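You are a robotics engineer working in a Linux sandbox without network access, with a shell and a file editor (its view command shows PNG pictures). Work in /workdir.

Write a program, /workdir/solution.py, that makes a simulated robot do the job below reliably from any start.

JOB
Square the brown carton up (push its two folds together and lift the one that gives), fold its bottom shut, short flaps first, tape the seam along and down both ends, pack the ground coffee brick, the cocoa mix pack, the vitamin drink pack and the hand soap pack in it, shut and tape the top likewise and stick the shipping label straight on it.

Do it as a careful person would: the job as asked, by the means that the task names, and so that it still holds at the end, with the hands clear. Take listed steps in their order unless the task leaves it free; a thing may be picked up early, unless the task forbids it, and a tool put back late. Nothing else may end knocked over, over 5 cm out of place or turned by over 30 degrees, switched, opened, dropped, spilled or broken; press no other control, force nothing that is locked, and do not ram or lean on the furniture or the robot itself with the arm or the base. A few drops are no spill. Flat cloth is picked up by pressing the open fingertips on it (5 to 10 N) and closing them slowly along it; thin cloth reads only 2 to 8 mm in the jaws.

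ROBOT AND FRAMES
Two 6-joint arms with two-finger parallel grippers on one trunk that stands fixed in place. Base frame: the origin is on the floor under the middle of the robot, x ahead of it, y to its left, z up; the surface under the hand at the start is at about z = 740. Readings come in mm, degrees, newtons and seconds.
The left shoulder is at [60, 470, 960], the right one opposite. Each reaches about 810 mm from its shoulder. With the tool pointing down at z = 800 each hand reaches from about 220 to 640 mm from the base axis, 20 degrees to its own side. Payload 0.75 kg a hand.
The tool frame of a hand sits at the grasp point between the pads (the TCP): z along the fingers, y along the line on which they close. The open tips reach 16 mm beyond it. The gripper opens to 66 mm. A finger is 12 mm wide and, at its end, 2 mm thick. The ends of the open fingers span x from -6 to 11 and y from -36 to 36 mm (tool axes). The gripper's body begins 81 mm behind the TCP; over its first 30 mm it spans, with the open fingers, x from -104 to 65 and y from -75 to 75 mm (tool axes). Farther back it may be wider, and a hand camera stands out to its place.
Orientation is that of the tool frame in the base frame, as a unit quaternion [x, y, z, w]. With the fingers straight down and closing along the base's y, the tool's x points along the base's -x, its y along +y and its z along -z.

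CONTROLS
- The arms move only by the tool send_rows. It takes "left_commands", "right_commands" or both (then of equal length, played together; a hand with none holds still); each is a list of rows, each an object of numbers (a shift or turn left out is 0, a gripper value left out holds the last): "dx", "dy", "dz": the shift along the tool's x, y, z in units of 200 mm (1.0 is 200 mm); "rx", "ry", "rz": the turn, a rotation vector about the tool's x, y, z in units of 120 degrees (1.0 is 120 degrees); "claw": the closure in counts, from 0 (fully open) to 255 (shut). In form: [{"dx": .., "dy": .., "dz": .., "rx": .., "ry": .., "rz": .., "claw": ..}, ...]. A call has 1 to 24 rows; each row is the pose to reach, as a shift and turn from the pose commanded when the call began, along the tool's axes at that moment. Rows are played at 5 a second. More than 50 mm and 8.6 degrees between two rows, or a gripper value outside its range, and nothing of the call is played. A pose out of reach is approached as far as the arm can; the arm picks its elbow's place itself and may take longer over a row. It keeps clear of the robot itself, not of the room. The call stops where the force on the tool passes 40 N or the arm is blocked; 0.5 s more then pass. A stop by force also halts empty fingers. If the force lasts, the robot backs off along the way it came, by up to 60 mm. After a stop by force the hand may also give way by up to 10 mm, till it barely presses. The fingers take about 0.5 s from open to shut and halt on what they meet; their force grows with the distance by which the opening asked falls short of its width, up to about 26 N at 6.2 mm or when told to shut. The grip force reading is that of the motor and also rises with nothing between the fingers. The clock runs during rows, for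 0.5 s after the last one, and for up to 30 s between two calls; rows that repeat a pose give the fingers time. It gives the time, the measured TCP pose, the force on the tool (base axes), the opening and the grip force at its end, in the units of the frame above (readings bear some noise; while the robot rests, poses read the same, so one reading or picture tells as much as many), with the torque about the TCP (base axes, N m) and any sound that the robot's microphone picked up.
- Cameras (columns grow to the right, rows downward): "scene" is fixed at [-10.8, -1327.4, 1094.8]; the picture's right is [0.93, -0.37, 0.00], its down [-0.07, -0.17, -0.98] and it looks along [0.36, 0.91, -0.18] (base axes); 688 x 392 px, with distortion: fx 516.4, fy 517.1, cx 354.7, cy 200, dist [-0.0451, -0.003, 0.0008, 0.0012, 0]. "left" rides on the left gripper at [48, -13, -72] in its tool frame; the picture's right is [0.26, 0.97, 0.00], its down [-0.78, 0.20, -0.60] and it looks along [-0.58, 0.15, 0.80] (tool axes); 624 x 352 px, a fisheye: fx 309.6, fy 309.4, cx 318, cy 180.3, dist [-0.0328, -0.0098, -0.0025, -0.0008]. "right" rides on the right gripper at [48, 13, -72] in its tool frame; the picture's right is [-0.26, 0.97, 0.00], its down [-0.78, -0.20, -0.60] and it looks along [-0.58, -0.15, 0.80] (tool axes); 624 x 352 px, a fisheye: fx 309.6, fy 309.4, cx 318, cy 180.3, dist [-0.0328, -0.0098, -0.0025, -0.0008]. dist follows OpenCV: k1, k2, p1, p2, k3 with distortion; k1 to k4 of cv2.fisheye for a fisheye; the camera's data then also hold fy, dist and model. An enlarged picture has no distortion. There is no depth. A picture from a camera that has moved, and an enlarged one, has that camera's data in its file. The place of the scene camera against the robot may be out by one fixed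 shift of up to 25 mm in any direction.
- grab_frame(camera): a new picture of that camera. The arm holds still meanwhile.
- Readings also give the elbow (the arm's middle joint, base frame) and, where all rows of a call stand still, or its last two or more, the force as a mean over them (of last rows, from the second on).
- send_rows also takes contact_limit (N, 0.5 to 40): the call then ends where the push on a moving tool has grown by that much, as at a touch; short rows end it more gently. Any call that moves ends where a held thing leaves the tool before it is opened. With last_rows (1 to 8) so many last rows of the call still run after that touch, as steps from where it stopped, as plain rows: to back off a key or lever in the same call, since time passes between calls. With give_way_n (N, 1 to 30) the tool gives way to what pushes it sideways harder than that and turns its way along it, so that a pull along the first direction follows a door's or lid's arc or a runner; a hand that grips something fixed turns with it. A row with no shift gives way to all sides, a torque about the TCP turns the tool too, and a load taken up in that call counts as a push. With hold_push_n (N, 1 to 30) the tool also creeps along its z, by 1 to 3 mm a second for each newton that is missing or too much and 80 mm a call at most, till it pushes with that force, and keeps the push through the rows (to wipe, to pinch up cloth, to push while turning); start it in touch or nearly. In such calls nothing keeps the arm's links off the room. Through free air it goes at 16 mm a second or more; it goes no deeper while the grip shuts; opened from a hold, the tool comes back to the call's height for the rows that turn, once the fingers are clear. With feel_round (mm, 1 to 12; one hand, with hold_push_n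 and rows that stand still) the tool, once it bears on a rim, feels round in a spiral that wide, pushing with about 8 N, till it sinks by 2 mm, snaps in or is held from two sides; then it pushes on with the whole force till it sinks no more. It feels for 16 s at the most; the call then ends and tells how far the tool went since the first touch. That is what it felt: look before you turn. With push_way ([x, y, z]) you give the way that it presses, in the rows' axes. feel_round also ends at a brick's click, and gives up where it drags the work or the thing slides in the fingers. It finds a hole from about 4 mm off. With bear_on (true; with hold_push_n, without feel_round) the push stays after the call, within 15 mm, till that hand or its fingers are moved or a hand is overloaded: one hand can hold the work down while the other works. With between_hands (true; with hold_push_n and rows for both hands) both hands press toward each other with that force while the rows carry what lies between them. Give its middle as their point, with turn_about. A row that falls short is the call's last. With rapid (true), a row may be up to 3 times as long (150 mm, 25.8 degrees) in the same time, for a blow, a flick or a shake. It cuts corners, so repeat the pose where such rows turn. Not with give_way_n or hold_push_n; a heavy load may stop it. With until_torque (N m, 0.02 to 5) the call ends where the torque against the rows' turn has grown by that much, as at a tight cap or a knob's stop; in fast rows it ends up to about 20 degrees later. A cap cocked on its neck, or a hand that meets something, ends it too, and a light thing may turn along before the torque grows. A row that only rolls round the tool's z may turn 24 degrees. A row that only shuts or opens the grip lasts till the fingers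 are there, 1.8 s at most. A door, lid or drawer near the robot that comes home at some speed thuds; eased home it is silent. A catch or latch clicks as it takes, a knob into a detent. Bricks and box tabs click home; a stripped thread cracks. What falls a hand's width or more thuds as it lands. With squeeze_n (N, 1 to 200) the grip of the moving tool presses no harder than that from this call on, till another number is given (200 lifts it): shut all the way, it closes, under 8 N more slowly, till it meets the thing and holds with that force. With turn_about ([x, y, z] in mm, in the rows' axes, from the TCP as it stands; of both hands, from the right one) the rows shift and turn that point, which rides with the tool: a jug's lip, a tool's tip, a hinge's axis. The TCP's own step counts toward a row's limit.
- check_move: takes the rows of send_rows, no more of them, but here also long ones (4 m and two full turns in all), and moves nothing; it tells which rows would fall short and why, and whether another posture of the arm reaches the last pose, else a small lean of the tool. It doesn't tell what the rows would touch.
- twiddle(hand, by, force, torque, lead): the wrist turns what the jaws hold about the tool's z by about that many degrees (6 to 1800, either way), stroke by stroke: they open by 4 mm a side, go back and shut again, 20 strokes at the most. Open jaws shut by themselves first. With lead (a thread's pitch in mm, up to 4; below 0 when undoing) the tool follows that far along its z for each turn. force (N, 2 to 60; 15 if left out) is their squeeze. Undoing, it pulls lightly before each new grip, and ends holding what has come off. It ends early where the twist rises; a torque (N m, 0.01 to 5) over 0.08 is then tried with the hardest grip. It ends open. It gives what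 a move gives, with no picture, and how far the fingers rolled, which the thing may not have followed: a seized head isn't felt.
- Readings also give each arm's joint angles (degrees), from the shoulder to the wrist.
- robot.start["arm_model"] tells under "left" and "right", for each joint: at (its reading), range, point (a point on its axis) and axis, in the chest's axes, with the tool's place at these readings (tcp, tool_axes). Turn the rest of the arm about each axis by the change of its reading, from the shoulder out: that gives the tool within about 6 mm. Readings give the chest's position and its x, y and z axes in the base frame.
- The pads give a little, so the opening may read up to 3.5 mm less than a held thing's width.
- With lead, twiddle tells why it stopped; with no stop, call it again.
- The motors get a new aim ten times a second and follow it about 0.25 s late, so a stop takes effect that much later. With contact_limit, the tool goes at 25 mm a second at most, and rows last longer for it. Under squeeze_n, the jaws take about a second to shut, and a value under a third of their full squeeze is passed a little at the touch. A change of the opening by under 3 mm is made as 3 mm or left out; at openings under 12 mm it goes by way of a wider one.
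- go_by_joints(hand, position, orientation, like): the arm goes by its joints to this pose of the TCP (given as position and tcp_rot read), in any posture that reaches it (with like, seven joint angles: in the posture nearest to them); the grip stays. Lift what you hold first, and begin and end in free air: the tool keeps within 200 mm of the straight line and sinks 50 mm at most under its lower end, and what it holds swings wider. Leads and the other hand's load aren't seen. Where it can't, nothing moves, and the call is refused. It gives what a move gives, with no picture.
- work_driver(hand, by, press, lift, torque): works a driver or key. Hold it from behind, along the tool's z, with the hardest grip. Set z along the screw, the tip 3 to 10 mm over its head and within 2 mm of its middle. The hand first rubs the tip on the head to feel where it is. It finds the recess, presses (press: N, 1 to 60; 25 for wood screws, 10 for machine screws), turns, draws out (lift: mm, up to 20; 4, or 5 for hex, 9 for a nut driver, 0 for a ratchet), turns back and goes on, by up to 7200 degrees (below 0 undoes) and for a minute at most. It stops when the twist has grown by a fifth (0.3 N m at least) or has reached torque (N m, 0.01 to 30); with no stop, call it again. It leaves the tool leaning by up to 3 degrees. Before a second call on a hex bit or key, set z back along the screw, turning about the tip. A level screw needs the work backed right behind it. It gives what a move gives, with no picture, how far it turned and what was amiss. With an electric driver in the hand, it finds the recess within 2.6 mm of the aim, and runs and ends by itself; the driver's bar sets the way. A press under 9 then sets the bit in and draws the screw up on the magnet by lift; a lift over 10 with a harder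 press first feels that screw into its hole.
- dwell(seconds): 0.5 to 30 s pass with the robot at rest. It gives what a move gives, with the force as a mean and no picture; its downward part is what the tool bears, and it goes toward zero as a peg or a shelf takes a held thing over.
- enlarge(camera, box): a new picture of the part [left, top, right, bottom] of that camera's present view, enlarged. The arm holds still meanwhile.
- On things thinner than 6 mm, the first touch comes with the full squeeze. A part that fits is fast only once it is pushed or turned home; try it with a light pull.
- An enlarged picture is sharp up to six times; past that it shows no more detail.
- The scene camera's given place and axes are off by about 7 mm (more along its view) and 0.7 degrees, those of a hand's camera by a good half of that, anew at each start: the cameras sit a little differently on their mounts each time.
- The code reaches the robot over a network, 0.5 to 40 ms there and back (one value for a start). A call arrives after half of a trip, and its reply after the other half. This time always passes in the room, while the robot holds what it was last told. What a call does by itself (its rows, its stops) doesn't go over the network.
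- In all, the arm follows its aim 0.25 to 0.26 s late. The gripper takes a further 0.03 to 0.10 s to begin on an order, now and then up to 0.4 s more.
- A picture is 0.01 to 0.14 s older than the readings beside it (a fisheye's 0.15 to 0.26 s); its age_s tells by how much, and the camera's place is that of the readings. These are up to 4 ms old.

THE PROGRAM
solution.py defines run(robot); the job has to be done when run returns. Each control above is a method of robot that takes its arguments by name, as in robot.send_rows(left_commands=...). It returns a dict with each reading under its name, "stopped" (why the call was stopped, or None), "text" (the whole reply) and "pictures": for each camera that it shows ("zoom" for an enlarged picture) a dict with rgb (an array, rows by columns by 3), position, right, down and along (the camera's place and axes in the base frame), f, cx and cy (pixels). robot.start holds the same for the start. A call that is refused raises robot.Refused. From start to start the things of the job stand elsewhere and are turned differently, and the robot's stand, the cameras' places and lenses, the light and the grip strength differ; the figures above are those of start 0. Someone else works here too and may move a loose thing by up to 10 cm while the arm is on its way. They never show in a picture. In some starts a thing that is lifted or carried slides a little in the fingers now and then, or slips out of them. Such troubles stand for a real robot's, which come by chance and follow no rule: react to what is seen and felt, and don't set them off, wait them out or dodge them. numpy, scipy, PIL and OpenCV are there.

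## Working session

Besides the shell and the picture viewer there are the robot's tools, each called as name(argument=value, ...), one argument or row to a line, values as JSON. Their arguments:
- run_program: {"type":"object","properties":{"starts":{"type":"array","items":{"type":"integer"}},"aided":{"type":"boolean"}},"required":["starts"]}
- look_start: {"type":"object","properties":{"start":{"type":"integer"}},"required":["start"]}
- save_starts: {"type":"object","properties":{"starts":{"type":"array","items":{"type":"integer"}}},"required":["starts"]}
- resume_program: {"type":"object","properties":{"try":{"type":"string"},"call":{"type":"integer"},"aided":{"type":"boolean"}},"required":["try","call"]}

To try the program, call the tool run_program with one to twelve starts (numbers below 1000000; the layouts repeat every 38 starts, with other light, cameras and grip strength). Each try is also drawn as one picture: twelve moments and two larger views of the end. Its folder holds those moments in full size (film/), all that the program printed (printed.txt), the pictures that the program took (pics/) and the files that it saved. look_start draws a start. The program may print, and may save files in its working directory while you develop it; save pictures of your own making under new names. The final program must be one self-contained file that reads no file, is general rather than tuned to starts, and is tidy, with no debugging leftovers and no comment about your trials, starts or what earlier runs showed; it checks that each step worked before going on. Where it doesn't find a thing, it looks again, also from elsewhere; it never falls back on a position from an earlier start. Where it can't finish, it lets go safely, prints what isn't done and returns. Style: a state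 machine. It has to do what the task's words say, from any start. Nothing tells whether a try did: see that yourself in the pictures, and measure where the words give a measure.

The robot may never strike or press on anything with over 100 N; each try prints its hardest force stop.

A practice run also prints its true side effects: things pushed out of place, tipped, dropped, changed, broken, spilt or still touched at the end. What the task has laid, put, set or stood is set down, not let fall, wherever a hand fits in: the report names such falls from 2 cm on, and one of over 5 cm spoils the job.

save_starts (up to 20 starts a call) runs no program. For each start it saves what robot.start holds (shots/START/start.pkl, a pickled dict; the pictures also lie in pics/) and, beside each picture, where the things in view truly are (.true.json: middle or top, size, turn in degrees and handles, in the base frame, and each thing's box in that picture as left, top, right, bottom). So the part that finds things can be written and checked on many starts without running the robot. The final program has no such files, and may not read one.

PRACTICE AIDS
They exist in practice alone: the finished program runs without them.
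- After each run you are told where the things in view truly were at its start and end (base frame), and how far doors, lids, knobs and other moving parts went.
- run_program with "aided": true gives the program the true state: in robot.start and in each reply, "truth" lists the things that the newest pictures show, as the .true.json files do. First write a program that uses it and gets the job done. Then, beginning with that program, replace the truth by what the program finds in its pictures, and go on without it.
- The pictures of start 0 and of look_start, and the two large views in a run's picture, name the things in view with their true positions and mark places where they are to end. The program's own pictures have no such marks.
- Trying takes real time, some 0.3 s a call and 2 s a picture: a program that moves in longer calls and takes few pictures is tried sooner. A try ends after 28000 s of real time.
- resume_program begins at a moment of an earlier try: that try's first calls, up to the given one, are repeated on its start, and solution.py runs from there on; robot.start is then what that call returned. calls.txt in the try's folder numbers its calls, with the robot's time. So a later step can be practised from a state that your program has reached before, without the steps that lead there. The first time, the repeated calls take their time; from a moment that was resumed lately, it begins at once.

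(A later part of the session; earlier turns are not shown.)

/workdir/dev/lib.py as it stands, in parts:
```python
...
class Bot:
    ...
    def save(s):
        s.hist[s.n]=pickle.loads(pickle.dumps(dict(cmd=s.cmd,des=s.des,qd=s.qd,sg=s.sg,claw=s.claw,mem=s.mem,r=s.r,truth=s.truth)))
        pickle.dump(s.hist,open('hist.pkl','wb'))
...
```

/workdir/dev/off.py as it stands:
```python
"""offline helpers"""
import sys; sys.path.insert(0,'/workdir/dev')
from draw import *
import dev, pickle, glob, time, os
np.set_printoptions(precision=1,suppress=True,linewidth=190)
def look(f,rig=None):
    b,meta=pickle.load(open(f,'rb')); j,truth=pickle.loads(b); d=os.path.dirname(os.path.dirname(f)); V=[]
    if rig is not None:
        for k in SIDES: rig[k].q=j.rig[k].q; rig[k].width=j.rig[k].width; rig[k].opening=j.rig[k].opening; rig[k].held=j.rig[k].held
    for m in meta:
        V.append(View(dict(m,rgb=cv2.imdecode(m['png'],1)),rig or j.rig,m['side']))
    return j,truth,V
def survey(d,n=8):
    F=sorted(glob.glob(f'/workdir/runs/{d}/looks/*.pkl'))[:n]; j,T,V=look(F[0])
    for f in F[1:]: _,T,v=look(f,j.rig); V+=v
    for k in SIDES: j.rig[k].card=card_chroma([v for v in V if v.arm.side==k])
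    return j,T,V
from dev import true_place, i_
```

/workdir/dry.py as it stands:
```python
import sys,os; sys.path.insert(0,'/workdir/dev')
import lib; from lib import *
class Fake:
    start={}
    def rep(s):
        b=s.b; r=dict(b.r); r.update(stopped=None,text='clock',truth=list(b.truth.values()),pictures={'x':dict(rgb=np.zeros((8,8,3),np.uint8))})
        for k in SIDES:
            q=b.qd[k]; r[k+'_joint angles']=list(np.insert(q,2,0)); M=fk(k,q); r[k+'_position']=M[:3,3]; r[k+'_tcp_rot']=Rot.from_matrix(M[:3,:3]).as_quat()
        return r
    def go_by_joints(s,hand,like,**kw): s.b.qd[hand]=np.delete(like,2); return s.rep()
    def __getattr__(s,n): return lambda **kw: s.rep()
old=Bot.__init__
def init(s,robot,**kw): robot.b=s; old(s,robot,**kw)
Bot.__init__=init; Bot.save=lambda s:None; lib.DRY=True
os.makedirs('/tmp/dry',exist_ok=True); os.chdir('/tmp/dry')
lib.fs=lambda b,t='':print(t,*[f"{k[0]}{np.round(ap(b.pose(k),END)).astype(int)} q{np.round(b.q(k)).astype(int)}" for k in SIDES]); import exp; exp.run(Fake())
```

View /workdir/runs/143_start131/film.png

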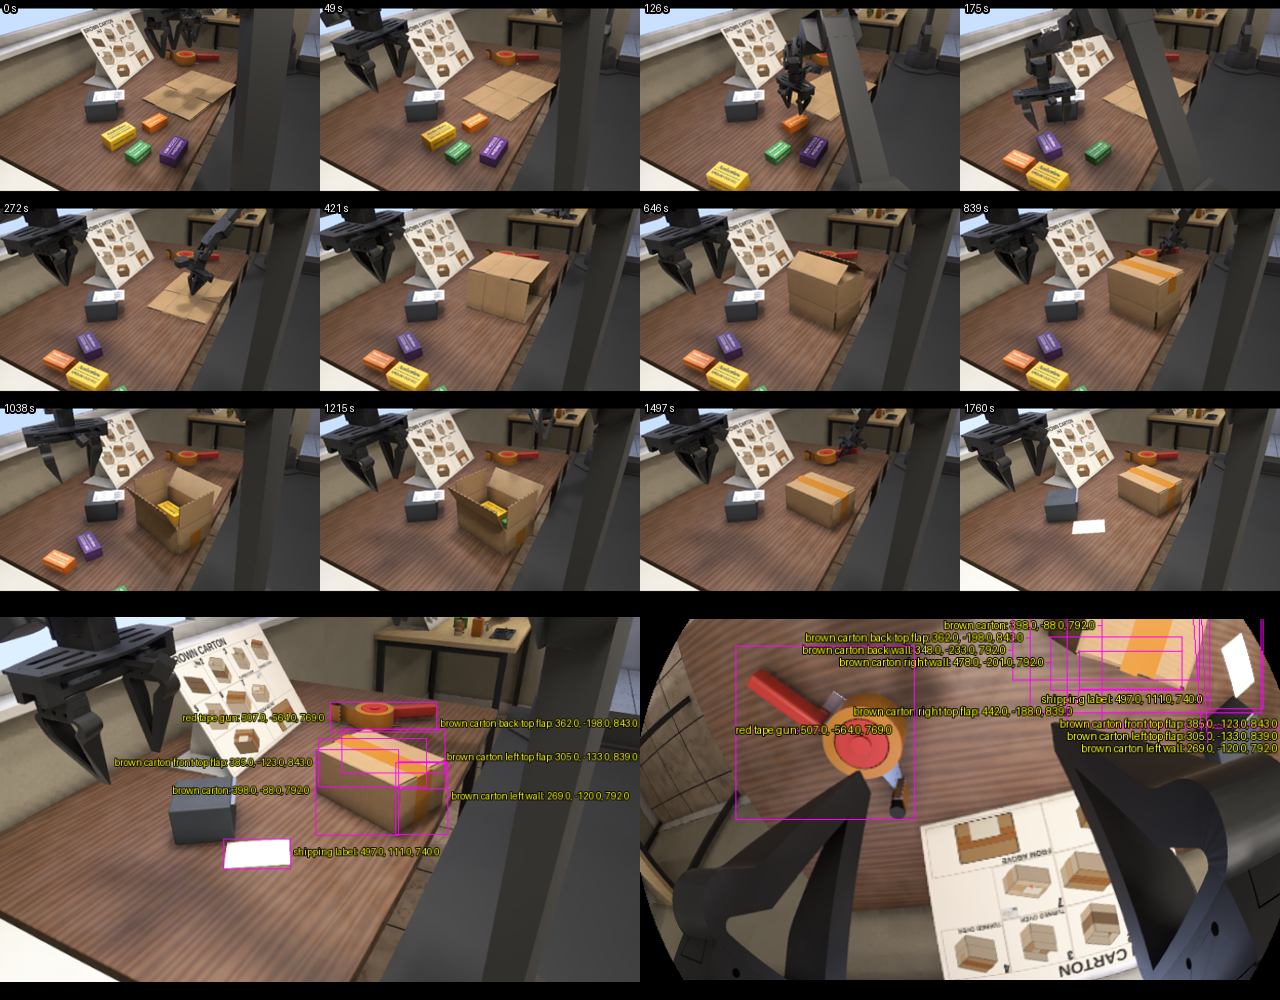

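```bash
cd /workdir && sed -n 55,178p src/h_skills.py; sed -n 495,570p src/h_skills.py; sed -n 175,225p src/e_ways.py
```

```text
    def take(self, thing, grip):
        """Picks a pack or the gun up. Returns False if it no longer lies where it was seen."""
        rig, side, last = self.rig, thing.hand, thing.values.copy()
        self.approach(side, [[backed(thing.frame() @ grip, 50), thing.frame() @ grip]], thing.opening)
        thing.sure = False
        if self.measure(thing, self.look(side), (14, 8, 4, 3)) < FITS or norm(thing.values - last) > 12:
            thing.values = last
            return False
        M = thing.frame() @ grip
        rig.move({side: backed(M, 27)}, 15)
        rig.settle(side)
        rig.move({side: M}, 9)
        miss = at(inv(rig[side].tool()), M[:3, 3]) * (1, 0, 1)
        rig.grip(side, SHUT, squeeze_n=thing.squeeze)
        if not rig[side].grasps(thing):
            raise Trouble(f"the {thing.name} is not in the jaws")
        rig[side].held = Held(thing, rig[side], pose(miss) @ inv(grip))
        if thing is self.gun:
            self.gun.marks = handle_marks(self.look(side)[0])
        rig.move({side: reachable(side, shift(M, thing.hover * Z))}, 10)
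        return True

    def take_gun(self):
        """Picks the gun up. Jaws that are set askew turn it into line as they shut."""
        grip = self.gun_grip(self.gun.frame())
        if self.take(self.gun, grip):
            held = self.rig[RIGHT].held
            held.taken = held.taken @ grip @ inv(GUN_GRIP)

    def gun_sits_well(self):
        """Notes how far the gun has slid in the jaws. Returns whether it can still be worked with."""
        held = self.rig[RIGHT].held
        (first_edge, first_end), (edge, end) = self.gun.marks, handle_marks(self.look(RIGHT)[0])
        along, down = end * first_edge / edge - first_end, (first_edge / edge - 1) * HANDLE_DEPTH
        print("   slide", round(along), round(down)) #DEV
        well = along < 20 and down < 14
        held.values[:3] = held.taken[:3, :3] @ (vec(0.7 * along, 0, 0) if well else vec(along, 0, -down))
        return well

    def retrieve_gun(self):
        """Takes the fallen gun up, or brings it into a position in which it can be taken."""
        try:
            if self.gun.stance == "on edge":
                self.topple_gun()
            elif self.gun.stance == "overturned":
                self.hang_gun()
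            elif self.take(self.gun, self.carrying_grip()):
                self.gun.marks = None
            else:
                self.locate(self.gun, RIGHT)
                self.hook_gun()
        except NoWay:
            if self.rig[RIGHT].held:
                raise
            self.hook_gun()

    def hook_gun(self):
        """Puts the shut fingers behind the gun's handle, and draws it nearer."""
        gun = self.gun
        handle, across = np.r_[at(gun.frame(), (-215, 34, 0))[:2], TABLE + 14], rot(Z, gun.values[2]) @ Y
        nearer = across * np.sign(across @ toward_shoulder(RIGHT, handle))
        self.drag({RIGHT: drag_ways(RIGHT, [handle - 50 * nearer, handle + 35 * nearer])}, 0)
        gun.values[:2] += 30 * nearer[:2]

    def topple_gun(self):
        """Pushes the gun that stands on edge over onto its plate."""
        gun, roll = self.gun, self.gun.frame() @ Gun.ROLL
        self.drag({RIGHT: drag_ways(RIGHT, at(roll, [(0, 25, 52), (0, 25, -45)]))}, 0)
        gun.stance, gun.values[:2] = "lying", gun.values[:2] - 40 * roll[:2, 2]

    def hang_gun(self):
        """Takes the overturned gun by its tail, and lifts it till it hangs."""
        rig, gun, arm = self.rig, self.gun, self.rig[RIGHT]
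        facings = [facing for facing in (1, -1) if arm.posture_for(laying_way(self.gun_place, -facing))]
        way = self.approach(RIGHT, [hanging_way(gun.frame(), facing, lean, last) for facing in facings
                                    for lean in (30, 10, -15) for last in (30, 0, -30)], gun.opening)
        rig.move({RIGHT: backed(way[1], 27)}, 15)
        rig.settle(RIGHT)
        rig.move({RIGHT: way[1]}, 9)
        rig.grip(RIGHT, SHUT, squeeze_n=gun.squeeze)
        if not arm.grasps(gun):
            raise Trouble("the tape gun is not in the jaws")
        hanging = pose(way[2][:3, 3], rot(np.cross(Z, gun.frame()[:3, 0]), 85) @ gun.frame()[:3, :3]) @ pose(-TAIL)
        arm.held = Held(gun, arm, inv(way[2]) @ hanging)
        rig.move({RIGHT: way[2]}, 10)

    def put_gun_down(self):
        """Puts the gun in the hand down at its place. One that hangs by its tail is laid over on its plate."""
        rig, gun, held = self.rig, self.gun, self.rig[RIGHT].held
        if gun.stance == "lying":
            held.values[3:] = 0
            return self.set_down(gun, self.gun_place)
        facing = np.sign((held.taken @ GUN_GRIP)[1, 1])
        way = self.approach(RIGHT, [laying_way(self.gun_place, facing)], step=24)
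        rig.move({RIGHT: way[1:3]}, 16, 4)
        rig.move({RIGHT: way[3:]}, 10)
        gun.stance, held.taken = "lying", inv(way[-1]) @ self.gun_place
        held.release()
        rig.grip(RIGHT, gun.opening, 3, squeeze_n=FULL_SQUEEZE)
        self.withdraw([RIGHT], 50, 0)

    def check_hold(self):
        """Measures how far the pack in the left hand has slid."""
        held = self.rig[LEFT].held
        self.rig.settle(LEFT)
        if self.measure(held, self.look(LEFT), (28, 20, 12, 7, 4, 3)) < FITS:
            held.values[:] = 0

    def set_down(self, thing, M):
        """Lowers a thing in the hand till its frame is at M, and lets go of it."""
        rig, side = self.rig, thing.hand
        held = rig[side].held
        self.approach(side, [[reachable(side, shift(held.hand_for(M), thing.hover * Z)), held.hand_for(M)]], step=28)
        if thing is not self.gun:
            self.check_hold()
        elif self.gun.marks:
            self.gun_sits_well()
        rig.move({side: shift(held.hand_for(M), 15 * Z)}, 15)
        rig.settle(side)
        rig.move({side: shift(held.hand_for(M), -Z)}, 6)
        held.release()
        rig.grip(side, thing.opening, 3, squeeze_n=FULL_SQUEEZE)
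        self.withdraw([side], 50, 0)

    def stow(self, pack):
        """Lowers the pack in the left hand into the carton, and lets go of it close over the floor."""
        rig, arm = self.rig, self.rig[LEFT]
        held = arm.held
        self.approach(LEFT, [packing_way(self.carton, pack, inv(held.in_tool()))], step=28)
        self.check_hold()
        way = packing_way(self.carton, pack, inv(held.in_tool()))
        rig.move({LEFT: way[1]}, 14)
        rig.settle(LEFT)
        rig.move({LEFT: way[2:]}, 9)
        print("   lag stow", arm.lag().round()) #DEV
        if arm.lag()[2] > 4:    # a finger has come down on the next pack
            way[-1] = shift(way[-1], 6 * pack.quarter[1] * self.carton.frame()[:3, 1])
            rig.move({LEFT: way[-1]}, 3)
            print("   lag stow", arm.lag().round()) #DEV
        if arm.lag()[2] > 25:
            rig.move({LEFT: way[1::-1]}, 14)
            raise Trouble(f"the {pack.name} does not go down into the carton")
        held.release()
        pack.floor = TABLE + Carton.FLOOR
        rig.grip(LEFT, pack.size[1] + 7, 3, squeeze_n=FULL_SQUEEZE)
        rig.move({LEFT: [backed(way[-1], 25)] + way[1::-1]}, 14)

    def peel_label(self):
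        rig, arm, feeder = self.rig, self.rig[LEFT], self.feeder
        grip = self.peeling_grip()
        way = self.approach(LEFT, [peeling_way(feeder, grip)], 40)
        rig.move({LEFT: way[1]}, 9)
        rig.settle(LEFT)
        rig.move({LEFT: way[2]}, 6)
        miss = at(inv(arm.tool()), way[2][:3, 3]) * (1, 0, 1)
        rig.grip(LEFT, SHUT, 3, squeeze_n=FULL_SQUEEZE)
        rig.move({LEFT: way[3:]}, 7)
        feeder.has_label = False
        arm.held = Held(Label(feeder.label_place(), (14, 6)), arm, pose(miss) @ inv(grip))

    def lay_label(self):
        """Lays the label down. The right hand holds it while the finger under it is drawn out."""
        rig, arm, place = self.rig, self.rig[LEFT], self.carton.label_place()
        arm.held.values *= (1, 0, 1, 0, 1, 0)
        way = sticking_way(self.carton, inv(arm.held.in_tool()))
        rig.move({LEFT: way[0]}, 10)
        rig.settle(LEFT)
        rig.move({LEFT: way[1:-1]}, 8)
        rig.settle(LEFT)
        rig.move({LEFT: way[-1]}, 4)
        arm.held = None
        self.dab_label([(30, 0)], 10)
        leaves = [shift(way[-1], place[:3, :3] @ vec(along, 0, up))
                  for along, up in ((-2, 7), (-30, 9), (-50, 25), (-70, 70))]
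        rig.move({LEFT: leaves[0]}, 3, openings={LEFT: 14})
        rig.move({LEFT: leaves[1]}, 4)
        rig.move({LEFT: leaves[2:]}, 10)

    def dab_label(self, points, force):
        """The right hand presses on points of the label, one after the other, and stays on the last."""
        rig, place = self.rig, self.carton.label_place()
        presses = [label_press(place, *point) for point in points]
        if not rig[RIGHT].forces:
            self.approach(RIGHT, [[shift(presses[0], 30 * Z)] + presses], SHUT)
        for M in presses:
            rig[RIGHT].exert()
            rig.move({RIGHT: [shift(rig[RIGHT].goal(), 16 * Z), shift(M, 16 * Z), M]}, 12)
            rig[RIGHT].exert(-force * Z, EDGE)
            rig.stay([RIGHT], 2)
    return [clamp(0, 30, 30), clamp(0, 0, 6), clamp(0, 0)] + [clamp(roll, 30) for roll in range(0, 181, 20)] + \
        [clamp(180, 2), clamp(180, 5, 15), clamp(180, 50, 45)]


def packing_way(carton, pack, grip):
    """The left hand's poses that bring a pack in over the left flap, and to its quarter of the floor.

    The hand leans toward the carton's middle, where there is room for it, and the pack with it.
    """
    end, row = pack.quarter
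    turn = rot(Z, 0 if grip[0, 0] * end > 0 else 180)

    def hand(aside, height, roll):
        edge = vec(0, -row * pack.size[1] / 2, 0)
        place = vec(end * 50, aside, Carton.FLOOR + height) + edge
        return carton.frame() @ pose(place, rot(X, row * roll)) @ pose(-edge, turn) @ grip

    return [hand(20 + row * 15, 185, 6), hand(row * 18, 95, 12), hand(row * 36, 30, 18), hand(row * 38, 7, 18)]


def label_grip(twist):
    """The left hand's pose on the label's end, in the label's frame. It comes from aside by twist."""
    return placed(vec(-40, 0, 0), rot(Z, twist) @ aim(X, -Y), TIP)


def label_way(place, stages):
    """The label's frames while the fingertips on its end go through stages (along, height, pitch) over a place."""
    return [place @ pose((along, 0, height), rot(Y, pitch)) @ pose(40 * X) for along, height, pitch in stages]


def peeling_way(feeder, grip):
    """The jaws come nearly level over the label's free end, and draw it off upward."""
    stages = (-85, 14, 15), (-67, 6, 15), (-40, 0, 15), (-43, 14, 20), (-55, 50, 24), (-65, 115, 24)
    return [M @ grip for M in label_way(feeder.label_place(), stages)]


def sticking_way(carton, grip):
    """The label's hanging end touches first, and the rest of it is laid down toward the hand."""
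    stages = (-18, 90, 24), (-20, 58, 24), (-30, 38, 24), (-39, 20, 24), (-45, 5, 24)
    return [M @ grip for M in label_way(carton.label_place(), stages)]


def label_press(place, along, across):
    return top_press(RIGHT, at(place, (along, across, 0)), 14, 25)
```

```bash
cd /workdir && wc -l runs/143_start131/calls.txt; grep -n -i "stop" runs/143_start131/calls.txt | cut -c1-260 | head; tail -90 runs/143_start131/calls.txt | cut -c1-200; ls runs/143_start131/pics/*.png | sed 's/.*\///' | sort -n | tail -30 | tr '\n' ' '
```

```text
1071 runs/143_start131/calls.txt
982 1643.1 s send_rows
983 1644.1 s dwell
984 1644.1 s grab_frame
985 1646.1 s send_rows
986 1647.1 s dwell
987 1647.1 s grab_frame
988 1648.8 s send_rows
989 1649.9 s dwell
990 1649.9 s grab_frame
991 1652.4 s send_rows
992 1653.5 s dwell
993 1653.5 s grab_frame
994 1655.8 s send_rows
995 1656.9 s dwell
996 1656.9 s grab_frame
997 1659.2 s send_rows
998 1660.2 s dwell
999 1660.3 s grab_frame
1000 1663.1 s send_rows
1001 1664.1 s dwell
1002 1664.1 s grab_frame
1003 1666.1 s send_rows
1004 1667.3 s send_rows
1005 1668.1 s go_by_joints
1006 1668.8 s go_by_joints
1007 1672.5 s send_rows
1008 1674.6 s send_rows
1009 1675.6 s dwell
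1010 1675.7 s grab_frame
1011 1677.1 s send_rows
1012 1678.1 s dwell
1013 1678.1 s grab_frame
1014 1680.4 s send_rows
1015 1684.0 s send_rows
1016 1685.0 s dwell
1017 1685.0 s grab_frame
1018 1686.8 s send_rows
1019 1687.8 s dwell
1020 1687.8 s grab_frame
1021 1689.8 s send_rows
1022 1691.0 s send_rows
1023 1691.8 s go_by_joints
1024 1692.5 s go_by_joints
1025 1695.9 s send_rows
1026 1696.7 s send_rows
1027 1698.9 s send_rows
1028 1699.9 s dwell
1029 1699.9 s grab_frame
1030 1701.4 s send_rows
1031 1702.4 s dwell
1032 1702.4 s grab_frame
1033 1704.7 s send_rows
1034 1708.5 s send_rows
1035 1709.5 s dwell
1036 1709.5 s grab_frame
1037 1711.5 s send_rows
1038 1712.6 s send_rows
1039 1713.4 s go_by_joints
1040 1714.2 s go_by_joints
1041 1717.6 s send_rows
1042 1718.4 s send_rows
1043 1720.5 s send_rows
1044 1721.5 s dwell
1045 1721.5 s grab_frame
1046 1723.0 s send_rows
1047 1724.0 s dwell
1048 1724.0 s grab_frame
1049 1726.3 s send_rows
1050 1730.0 s send_rows
1051 1731.0 s dwell
1052 1731.0 s grab_frame
1053 1733.0 s send_rows
1054 1734.1 s send_rows
1055 1734.9 s go_by_joints
1056 1735.7 s go_by_joints
1057 1739.1 s send_rows
1058 1739.9 s send_rows
1059 1742.1 s send_rows
1060 1743.2 s dwell
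1061 1743.2 s grab_frame
1062 1744.7 s send_rows
1063 1745.7 s dwell
1064 1745.7 s grab_frame
1065 1748.0 s send_rows
1066 1751.8 s send_rows
1067 1752.8 s dwell
1068 1752.8 s grab_frame
1069 1754.8 s send_rows
1070 1756.0 s send_rows
1071 1759.7 s send_rows
995_right.png 998_right.png 1003_left.png 1013_right.png 1016_right.png 1020_left.png 1033_right.png 1036_right.png 1040_right.png 1043_right.png 1047_left.png 1050_left.png 1053_left.png 1056_left.png 1059_left.png 1063_left.png 1066_left.png 1074_right.png 1077_right.png 1081_left.png 1084_left.png 1093_right.png 1096_right.png 1100_left.png 1109_right.png 1112_right.png 1116_left.png 1125_right.png 1128_right.png 1133_left.png 
```

```bash
cd /workdir && python3 - <<'E'
from PIL import Image, ImageDraw
N=['1003_left','1013_right','1016_right','1020_left','1033_right','1036_right','1040_right','1043_right','1047_left']
im=Image.new('RGB',(3*624,3*352))
for i,n in enumerate(N):
    a=Image.open(f'runs/143_start131/pics/{n}.png').convert('RGB'); ImageDraw.Draw(a).text((3,3),n,fill=(0,255,0)); im.paste(a,((i%3)*624,(i//3)*352))
im.save('pics/l131.png')
E
sed -n 28,152p src/f_job.py
```

```text
    def __init__(self, robot):
        self.rig = Rig(robot)
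        self.carton, self.gun, self.feeder = Carton(), Gun(), Feeder()
        self.packs = [Pack("ground coffee brick", "yellow", (100, 52, 40), (1, -1)),
                      Pack("cocoa mix pack", "purple", (95, 52, 36), (-1, 1)),
                      Pack("vitamin drink pack", "orange", (85, 45, 30), (1, 1)),
                      Pack("hand soap pack", "green", (70, 45, 30), (-1, -1))]
        self.near_edge = self.left_edge = None
        self.leaflet, self.seen = [], set()

    def things(self):
        return [self.carton, self.gun, self.feeder] + [pack for pack in self.packs if not pack.packed()]

    def obstacles(self, *ignored):
        ignored += tuple(arm.held.thing for arm in self.rig.arms.values() if arm.held)
        return FURNITURE + self.leaflet + [b for thing in self.things() if thing in self.seen and thing not in ignored
                                           for b in thing.boxes()]

    def approach(self, side, ways, opening=None, step=36):
        """Travels to the beginning of the handiest of some ways, and returns that way."""
        hand, options = skin(hand_boxes(np.eye(4), SHUT), 40), []
        for way in ways:
            if found := self.rig[side].posture_for(way):
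                room = min(clearance(at(M, hand), FURNITURE[1:], 15) for M in way)
                options.append((found[0] + 10 * (15 - room), found[1], way))
        trouble = NoWay(f"the {side} arm cannot reach {ways[0][-1][:3, 3].round() if ways else 'its work'}")
        for _, q, way in sorted(options, key=lambda option: option[0])[:4]:
            try:
                self.rig.travel(side, q, self.obstacles(), opening, step)
                return way
            except NoWay as failure:
                trouble = failure
        raise trouble

    def rest(self, *sides):
        for side in sides:
            if np.abs(self.rig[side].goal_q - REST).max() > 1:
                self.rig.travel(side, REST, self.obstacles())

    def gaze(self, side, points, offsets):
        """Brings a hand's camera to one of the offsets from some points, with as many of them in view as can be."""
        arm, mount = self.rig[side], nominal_mount(side)
        body, obstacles = skin(arm.body(OPEN), 40), self.obstacles() + self.rig[other(side)].boxes()
        fingers, options = finger_boxes(inv(mount), OPEN, 4), []
        for offset, roll, tilt in itertools.product(offsets, range(0, 360, 30), (-14, -4)):
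            camera = pose(points.mean(0) + offset, aim(-offset, rot(Z, roll) @ X) @ rot(X, tilt))
            local, M = at(inv(camera), points), camera @ inv(mount)
            framed = (np.abs(np.arctan2(local[:, :2], local[:, 2:])) < (0.9, 0.55)).all(1)
            shown = framed & ~hidden(0 * Z, local, fingers)
            if reach(side, M) < 575 and clearance(at(M, body), obstacles, 30) > 25 and arm.posture_for([M]):
                options.append((shown.mean(), M))
        most = max((share for share, _ in options), default=0)
        self.approach(side, [[M] for share, M in options if share > most - 0.1], OPEN)

    def look(self, *sides):
        self.rig.call("dwell", seconds=0.5)
        return [View(self.rig.picture(side), self.rig, side) for side in sides]

    def measure(self, thing, views, radii=(12, 7, 4, 3), **options):
        """Fits a thing to the views. Returns the share of its silhouette that lies on their edges."""
        screens = [b for o in self.things() if o.name != thing.name and o in self.seen for b in o.boxes()]
        support = fit(views, [thing], radii, screens, **options)
        self.support = tuple(support.get(thing, (0, 0))) #DEV
        return share_on_edges(support, thing)

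    def measure_carton(self, carton, views):
        """Fits the carton to the views, and once more if a flap turns out to stand at quite another angle."""
        share = self.measure(carton, views, (30, 20, 12, 7, 4, 3), plain=0.15)
        if not carton.lies() and not carton.shut():
            values = scanned_flaps(carton, views)
            if (values != carton.values).any():
                carton.values = values
                share = self.measure(carton, views, plain=0.15)
        return share

    def locate(self, thing, side):
        """Looks for a thing on the table: at and round its last place, then at and round where its colour has shown."""
        middle, views = thing.middle(), []
        height, radius = (300, 340) if thing is self.carton else (220, 260)
        for again, (aside, more) in itertools.product((False, True), VIEWPOINTS):
            if again and views and not aside.any():
                middle[:2] = glimpse(thing, views, self.backdrop())
            place = middle + aside
            offsets = [(height + more) * unit(Z + slant * toward_shoulder(side, place)) for slant in (0.15, 0.5, 0.9)]
            with contextlib.suppress(NoWay):
                self.gaze(side, thing.landmarks() + place - thing.middle(), offsets)
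                views += self.look(side)
                for twin in thing.guises(unlikely=len(views) > 2):
                    if self.recognise(twin, views[-1], area_round(place, radius)):
                        thing.values, thing.stance, thing.sure = twin.values, twin.stance, True
                        self.seen.add(thing)
                        return
        raise Lost(f"the {thing.name} is not to be seen")

    def recognise(self, thing, view, area):
        """Puts a thing where the view shows it within an area. Returns whether it is really there."""
        last_yaw = thing.values[2]
        if find(thing, [view], area, self.backdrop()) < 0.4:
            return False
        turned = thing.period == 180 and abs(wrap(thing.values[2] - last_yaw)) > 90
        if turned or thing.stance == "on edge" and not roll_shows(thing, view):
            thing.values = thing.reversed().values
        return self.measure(thing, [view]) > FITS and (not isinstance(thing, Gun) or roll_shows(thing, view))

    def inspect(self, *guesses):
        """Measures the opened carton's place and folds from two sides. Guesses are other shapes that it may have."""
        carton, results = self.carton, []
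        home = toward_shoulder(RIGHT, carton.mouth()[:3, 3])
        for distance, slants, enough in ((390, (0.7, 0.5), 0.5), (450, (0.3, 0.5, 1), 0.42)):
            views = []
            for asides in ((20, 35), (-20, -35)):
                self.gaze(RIGHT, carton.landmarks(), [distance * unit(Z + slant * rot(Z, aside) @ home)
                                                      for aside in asides for slant in slants])
                views += self.look(RIGHT)
            for moved in (False, True):
                for shape in (carton, *guesses):
                    twin = shape.changed(search(shape, views) if moved else shape.values)
                    share = self.measure_carton(twin, views)
                    results.append((share - 0.05 * (shape is not carton), twin))
                share, twin = max(results, key=lambda result: result[0])
                if share > (enough if moved else 0.6):
                    carton.values, carton.stance = twin.values, twin.stance
                    self.share = share #DEV
                    return
        raise Trouble("the carton is not to be seen as it should be")
```

View /workdir/pics/l131.png

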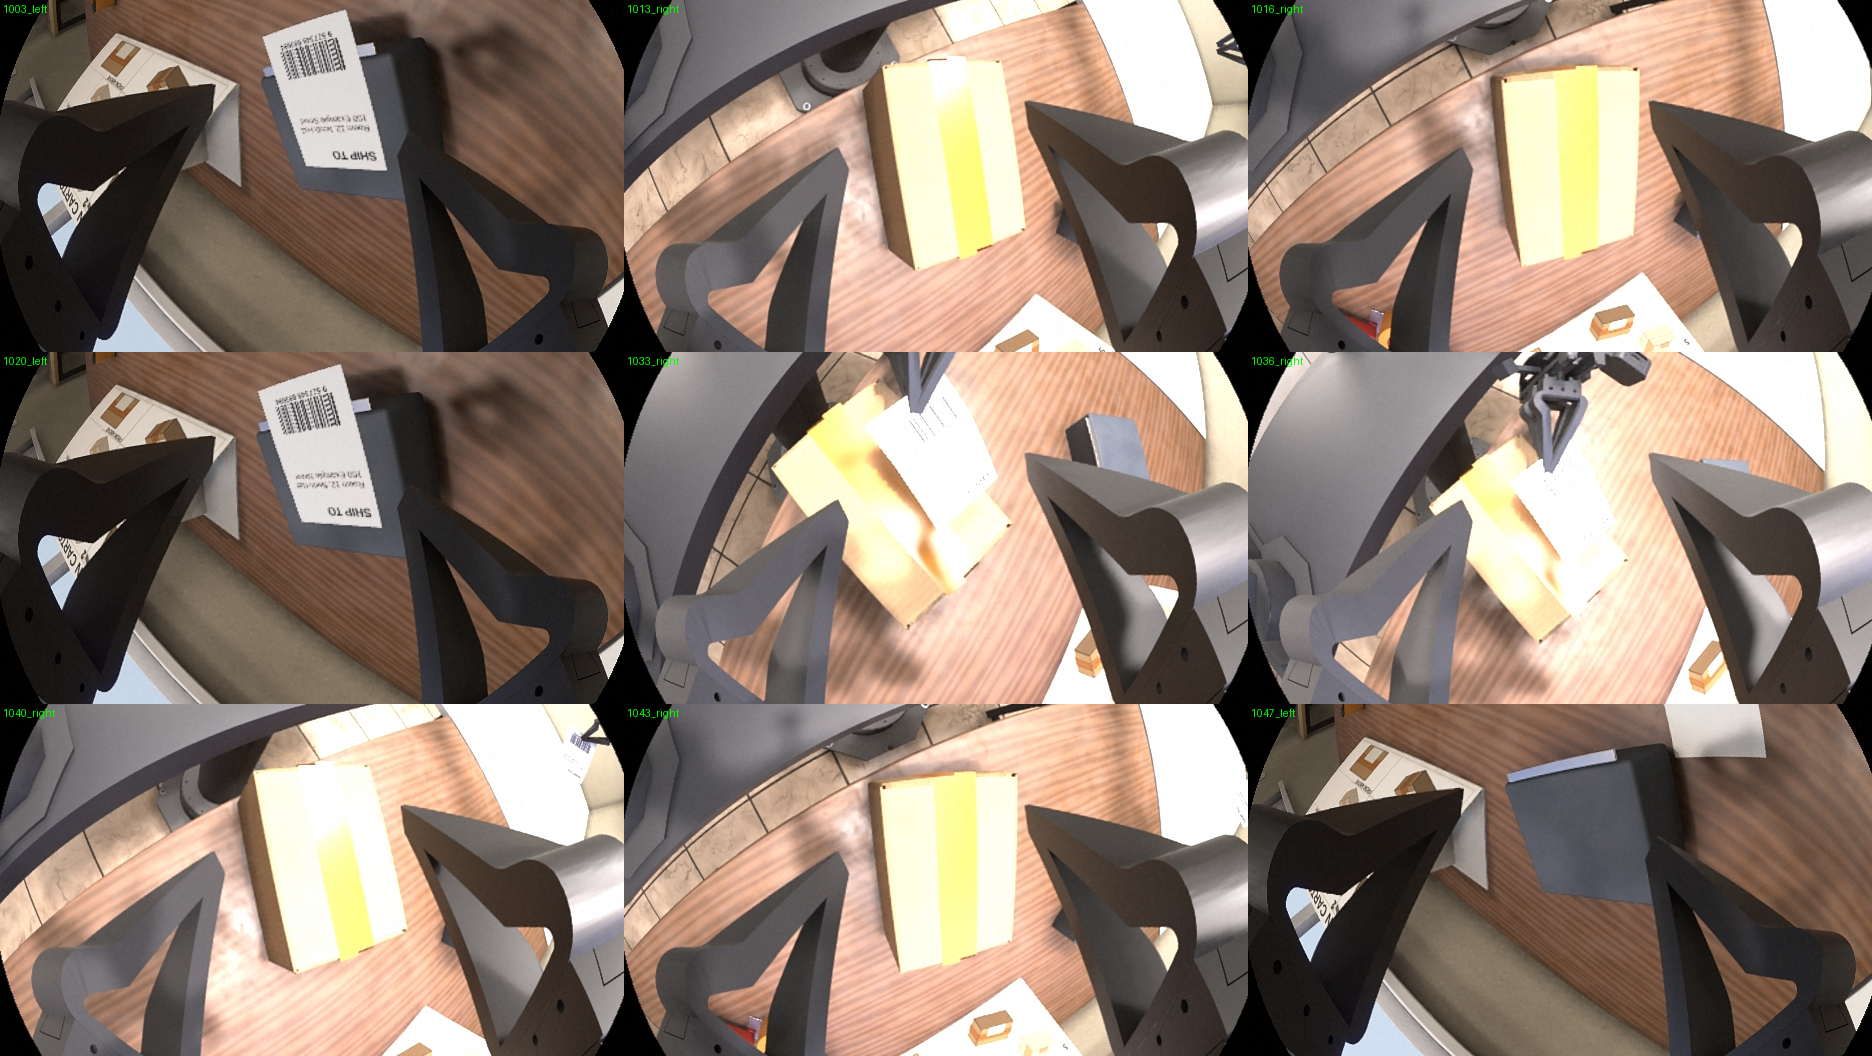

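```bash
cd /workdir && cat an/dry.py; cat dev/cfg.py; cat devmode.sh; ls dev; sed -n 1,200p dev/harness.py 2>/dev/null | head -150
```

```text
"""Whole job offline: ideal arms, perception believes the plan. Reports troubles and tight spots."""
import sys; sys.path.insert(0,'/workdir/dev')
from off import *
import io, contextlib, traceback
from multiprocessing import Pool
import job; job.handle_marks=lambda v:(25,20)
HAND=skin(hand_boxes(np.eye(4),SHUT),30)
class DryRig(Rig):
    def play(s,tracks,openings=None,**o):
        j=s.job; s.rows+=max(map(len,tracks.values()))+3
        for k,t in tracks.items():
            a=s[k]
            for q in t[::3]+[t[-1]]:
                M=a.tool(q); key=(j.state.name[:12],k[0]); w=s.worst.setdefault(key,[0,99,99])
                w[0]=max(w[0],reach(k,M)); w[1]=min(w[1],joint_margin(q)); w[2]=min(w[2],clearance(at(M,HAND),FURNITURE[1:]+j.leaflet+j.feeder.boxes()[:1],30))
            a.goal_q=t[-1]; a.q=t[-1].copy()
            if openings and k in openings: a.opening=listed(openings[k])[-1]; a.width=a.opening
    def settle(s,*a,**k): s.rows+=6
    def call(s,*a,**k): return {}
class Dry(Job):
    def look(s,*sides): s.rig.rows+=6; return [None]
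    def measure(s,*a,**k): return 1
    def locate(s,thing,side):
        home=toward_shoulder(side,thing.middle()); s.gaze(side,thing.landmarks(),[(300 if thing is s.carton else 220)*unit(Z+sl*home) for sl in (.15,.5,.9)]); thing.sure=True
    def inspect(s,*g):
        c=s.carton; home=toward_shoulder(RIGHT,c.mouth()[:3,3])
        for asides in ((20,35),(-20,-35)): s.gaze(RIGHT,c.landmarks(),[390*unit(Z+sl*rot(Z,a)@home) for a in asides for sl in (.7,.5)]); s.rig.rows+=6
    def look_inside(s): pass
    def aim_gun(s,place): s.roll((0,0),place,step=10)
    def step(s):
        s.seq.append(s.state.name); return Job.step(s)
import job
job.tape_shows=lambda v,p,a: np.full(len(p),bool(getattr(job,'flip',0)%2)) if not setattr(job,'flip',getattr(job,'flip',1)+1) else 0
Arm.grasps=lambda s,t: True
_push=Worker.push_open
def one(f):
    j,T=dev.load_ck(f); j.__class__=Dry; j.rig.__class__=DryRig; j.rig.job=j; j.rig.rows=0; j.rig.worst={}; j.seq=[]; j.visits.clear(); j.choose_spots()
    o=io.StringIO(); t=time.time()
    with contextlib.redirect_stdout(o):
        try: j.run()
        except Exception: print(traceback.format_exc()[-500:])
    c=Counter(j.seq); out=f"{f.split('/')[1]} cpu{time.time()-t:.0f} t{j.rig.rows/5:.0f} sq{i_(j.squaring_spot)} cl{i_(j.closing_spot)} pk{i_(j.packing_spot)} room{c['MAKE_ROOM']} slide{c['SLIDE_CARTON']} pack{c['FETCH_PACK']} way{c['CLEAR_WAY']} "
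    out+=' '.join(f'{k[0]}.{k[1]}:'+('r%.0f'%w[0])*int(w[0]>575)+('m%.0f'%w[1])*int(w[1]<3)+('c%.0f'%w[2])*int(w[2]<4) for k,w in j.rig.worst.items() if w[0]>575 or w[1]<3 or w[2]<4)
    L=[l for l in o.getvalue().split('\n') if l.strip() and not l.startswith('   lag')]
    return out+'\n'+'\n'.join('    '+l[:170] for l in dict.fromkeys(L) if 'is done' not in l)
if __name__=='__main__':
    F={}
    for f in sorted(glob.glob('runs/09[1-9]*/ck/*MAKE_ROOM*')+glob.glob('runs/1*/ck/*MAKE_ROOM*')+glob.glob('runs/090_start13/ck/*MAKE_ROOM*')):
        F.setdefault(int(f.split('/')[1].split('start')[1]),f)
    for r in Pool(2).imap(one,[F[int(k)] for k in (sys.argv[1:] or sorted(F))]): print(r.rstrip(),flush=True)
STOP=(); TRACE=(); HELP=False; START=3; PICS=None; FINE=0
#!/bin/bash
cd /workdir; ./build.sh; cp dev/stub.py solution.py
__pycache__
cal18.pkl
cam.py
cfg.py
dev.py
draw.py
exp.py
exp_survey.py
fitcam.py
job.py
kin.py
lib.py
off.py
peek.py
steps.py
stub.py
trial.py
```

```bash
cd /workdir && sed -n 1,34p src/e_ways.py; grep -n "class Label" -A32 src/b_things.py; grep -n "class Feeder" -A32 src/b_things.py; grep -n "def label_place" -A6 src/b_things.py; grep -n "def reach" -A6 src/*.py | head -30; sed -n 283,303p src/h_skills.py; grep -n "^FURNITURE\|^PLATFORM\|^SHOULDER\|^REST\|^TIP\|^EDGE" -A3 src/*.py | cut -c1-170
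```

```text
# ---------------------------------------------------------------------------------------------
# The poses of the hands for each piece of work
# ---------------------------------------------------------------------------------------------

END = vec(0, 0, 16)         # the end of the shut fingers, in the tool's frame
EDGE = vec(8.5, 0, 16)      # its edge on the camera's side


def toward_shoulder(side, point):
    return unit((SHOULDER[side] - point) * (1, 1, 0))


def reachable(side, M):
    """M, or, if the arm would be stretched there, a pose that is nearer to the shoulder."""
    return shift(M, max(0, reach(side, M) - 585) * 1.1 * toward_shoulder(side, M[:3, 3]))


def pack_grip(pack, flip, lean, offset):
    """A hand's pose on a pack, in the pack's frame. With a lean above zero the housing hangs low."""
    return pose(R=rot(Z, flip)) @ pose((offset, 0, pack.size[2] - 3), leant(-X, lean, X))


def top_press(side, point, lean, azimuth=0):
    """The shut fingers press on a level face, leant toward their shoulder with the camera's side down."""
    home = rot(Z, azimuth) @ toward_shoulder(side, point)
    return placed(point, leant(home, lean, home), EDGE)


def drag_ways(side, points):
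    return [[top_press(side, point, lean, azimuth) for point in points]
            for lean, azimuth in ((16, 0), (32, 0), (25, 40), (25, -40))]

90:class Label(Thing):
91-    """The shipping label. Its frame is in its middle, with x away from the end by which it is taken."""
92-
93-    name, tint = "shipping label", "white"
94-    LENGTH, WIDTH = 114, 76
95-
96-    def __init__(self, M, droop=(0, 0)):
97-        super().__init__(*M[:2, 3], yaw_of(M))
98-        self.top, self.droop = M[2, 3], droop
99-
100-    def frame(self, values=None):
101-        return flat_pose(*(self.values if values is None else values), self.top)
102-
103-    def parts(self, values):
104-        """Its three thirds; from the jaws, the second and the last hang down."""
105-        M, third, parts = self.frame(values) @ pose(-self.LENGTH / 2 * X), self.LENGTH / 3, []
106-        for bend in (*self.droop, 0):
107-            parts.append(part(M, (0, third), span(self.WIDTH), span(0.5), "sheet", self.tint))
108-            M = M @ pose(third * X, rot(Y, bend))
109-        return parts
110-
111-
112-class Feeder(Thing):
113-    """The label feeder. Its frame is under the label's middle, with x from the free end into the feeder."""
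114-
115-    name, tint, top, period = "label feeder", "white", TABLE + 75.5, 180
116-
117-    def __init__(self):
118-        super().__init__(0, 0, 0)
119-        self.has_label = True
120-
121-    def label_place(self):
122-        return self.frame() @ pose(75.2 * Z)
112:class Feeder(Thing):
113-    """The label feeder. Its frame is under the label's middle, with x from the free end into the feeder."""
114-
115-    name, tint, top, period = "label feeder", "white", TABLE + 75.5, 180
116-
117-    def __init__(self):
118-        super().__init__(0, 0, 0)
119-        self.has_label = True
120-
121-    def label_place(self):
122-        return self.frame() @ pose(75.2 * Z)
123-
124-    def parts(self, values):
125-        M = self.frame(values)
126-        label = part(M, span(Label.LENGTH), span(Label.WIDTH), (75, 75.5), "sheet", self.tint)
127-        return [part(M, (-33, 85), span(120), (0, 74))] + [label] * self.has_label
128-
129-
130-class Gun(Thing):
131-    """The tape gun. Its frame is in the roller's middle, with x from the handle toward the roller.
132-
133-    It lies on its side plate. After a fall it may have the plate on top, or stand on the plate's edge.
134-    """
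135-
136-    name, tint = "tape gun", "red"
137-    hand, squeeze, grasp, opening = RIGHT, FULL_SQUEEZE, (16, 27), 48
138-    weight, centre, pivot, hover = 4.1, vec(-125, 48, 0), -22, 190
139-    STANCES = {"lying": pose(29 * Z), "overturned": pose(36 * Z, rot(Y, -3.7) @ rot(X, 180)),
140-               "on edge": pose(11 * Z, rot(Y, -6.5) @ rot(X, 90))}
141-    ROLL = pose((-104, 60, 0))
142-
143-    def __init__(self):
144-        super().__init__(0, 0, 0)
121:    def label_place(self):
122-        return self.frame() @ pose(75.2 * Z)
123-
124-    def parts(self, values):
125-        M = self.frame(values)
126-        label = part(M, span(Label.LENGTH), span(Label.WIDTH), (75, 75.5), "sheet", self.tint)
127-        return [part(M, (-33, 85), span(120), (0, 74))] + [label] * self.has_label
--
227:    def label_place(self):
228-        """The label's frame where it is to stick: in the middle of the left top flap."""
229-        return self.mouth() @ pose((0, 39, 2.3))
230-
231-    def moved(self, spot, stance=None, wall=None, flaps=None):
232-        """The carton as it would be at another spot (x, y, yaw) or in another shape."""
233-        return self.changed(np.r_[spot, self.values[self.WALL] if wall is None else wall,
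src/a_geometry.py:274:def reach(side, M):
src/a_geometry.py-275-    """How far the wrist is from the shoulder."""
src/a_geometry.py-276-    return norm(M[:3, 3] - WRIST_TO_TCP * M[:3, 2] - SHOULDER[side])
src/a_geometry.py-277-
src/a_geometry.py-278-
src/a_geometry.py-279-def nominal_mount(side):
src/a_geometry.py-280-    s = SIGN[side]
--
src/e_ways.py:15:def reachable(side, M):
src/e_ways.py-16-    """M, or, if the arm would be stretched there, a pose that is nearer to the shoulder."""
src/e_ways.py-17-    return shift(M, max(0, reach(side, M) - 585) * 1.1 * toward_shoulder(side, M[:3, 3]))
src/e_ways.py-18-
src/e_ways.py-19-
src/e_ways.py-20-def pack_grip(pack, flip, lean, offset):
src/e_ways.py-21-    """A hand's pose on a pack, in the pack's frame. With a lean above zero the housing hangs low."""
    def spread_at(self, spot):
        """Takes the standing carton by both long flaps, draws it to a spot, trues it up and spreads those flaps."""
        rig, carton = self.rig, self.carton
        stages = [carton.moved(place) for place in np.linspace(carton.values[:3], spot, 5)]
        if carton.stance == "upturned":
            past_square = 90 + 10 * np.sign(90 - carton.values[Carton.WALL])
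            stages += [carton.moved(spot, wall=wall) for wall in (past_square, 90)]
        ways = {}
        for side in SIDES:
            angle = min(carton.values[Carton.LONG_FLAP[side]], -14)
            ways[side] = [long_flap_pinch(carton, side)] + [long_flap_pinch(stage, side, angle) for stage in stages]
            ways[side] += [long_flap_pinch(stages[-1], side, spread) for spread in (-45, -60, -75, -55, -36)]
            self.approach(side, [[backed(ways[side][0], 50)] + ways[side]], 44)
        rig.settle(*SIDES)
        rig.move({side: way[0] for side, way in ways.items()}, 12)
        self.pinch({side: way[1] for side, way in ways.items()})
        rig.move({side: way[2:] for side, way in ways.items()}, 12)
        carton.values = np.r_[stages[-1].values[:Carton.LEFT_FLAP], -35, -35]
        rig.stay(SIDES, 3, dict.fromkeys(SIDES, 40))
        self.withdraw(SIDES, 55, 0)

src/a_geometry.py:218:SHOULDER = {LEFT: vec(60, 470, 960), RIGHT: vec(60, -470, 960)}
src/a_geometry.py-219-UPPER_ARM, FOREARM, WRIST_TO_TCP = vec(60, 0, 300), 300.0, 200.0
src/a_geometry.py-220-JOINT_RANGE = np.array([[-175, 175], [-104, 70], [2, 178], [-175, 175], [-105, 126], [-175, 175]], float)
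src/a_geometry.py-221-TOOL_AXES = np.array([[0, 0, 1], [0, 1, 0], [-1, 0, 0]], float)
src/a_geometry.py:222:TIP = vec(2.5, 0, 16)
src/a_geometry.py-223-OPEN, SHUT, FULL_SQUEEZE = 66.0, 0.0, 200
src/a_geometry.py-224-
src/a_geometry.py-225-
--
src/e_ways.py:8:EDGE = vec(8.5, 0, 16)      # its edge on the camera's side
src/e_ways.py-9-
src/e_ways.py-10-
src/e_ways.py-11-def toward_shoulder(side, point):
--
src/f_job.py:19:REST = vec(12, 0, 88, 0, 88, 12)
src/f_job.py:20:PLATFORM = 182, 835     # the front and top of what the arms are mounted on
src/f_job.py:21:FURNITURE = [box(np.eye(4), (-400, 1500), (-1500, 1500), (TABLE - 200, TABLE)),
src/f_job.py-22-             box(np.eye(4), (-400, PLATFORM[0]), (-700, 700), (775, PLATFORM[1]))]
src/f_job.py-23-
src/f_job.py-24-
```

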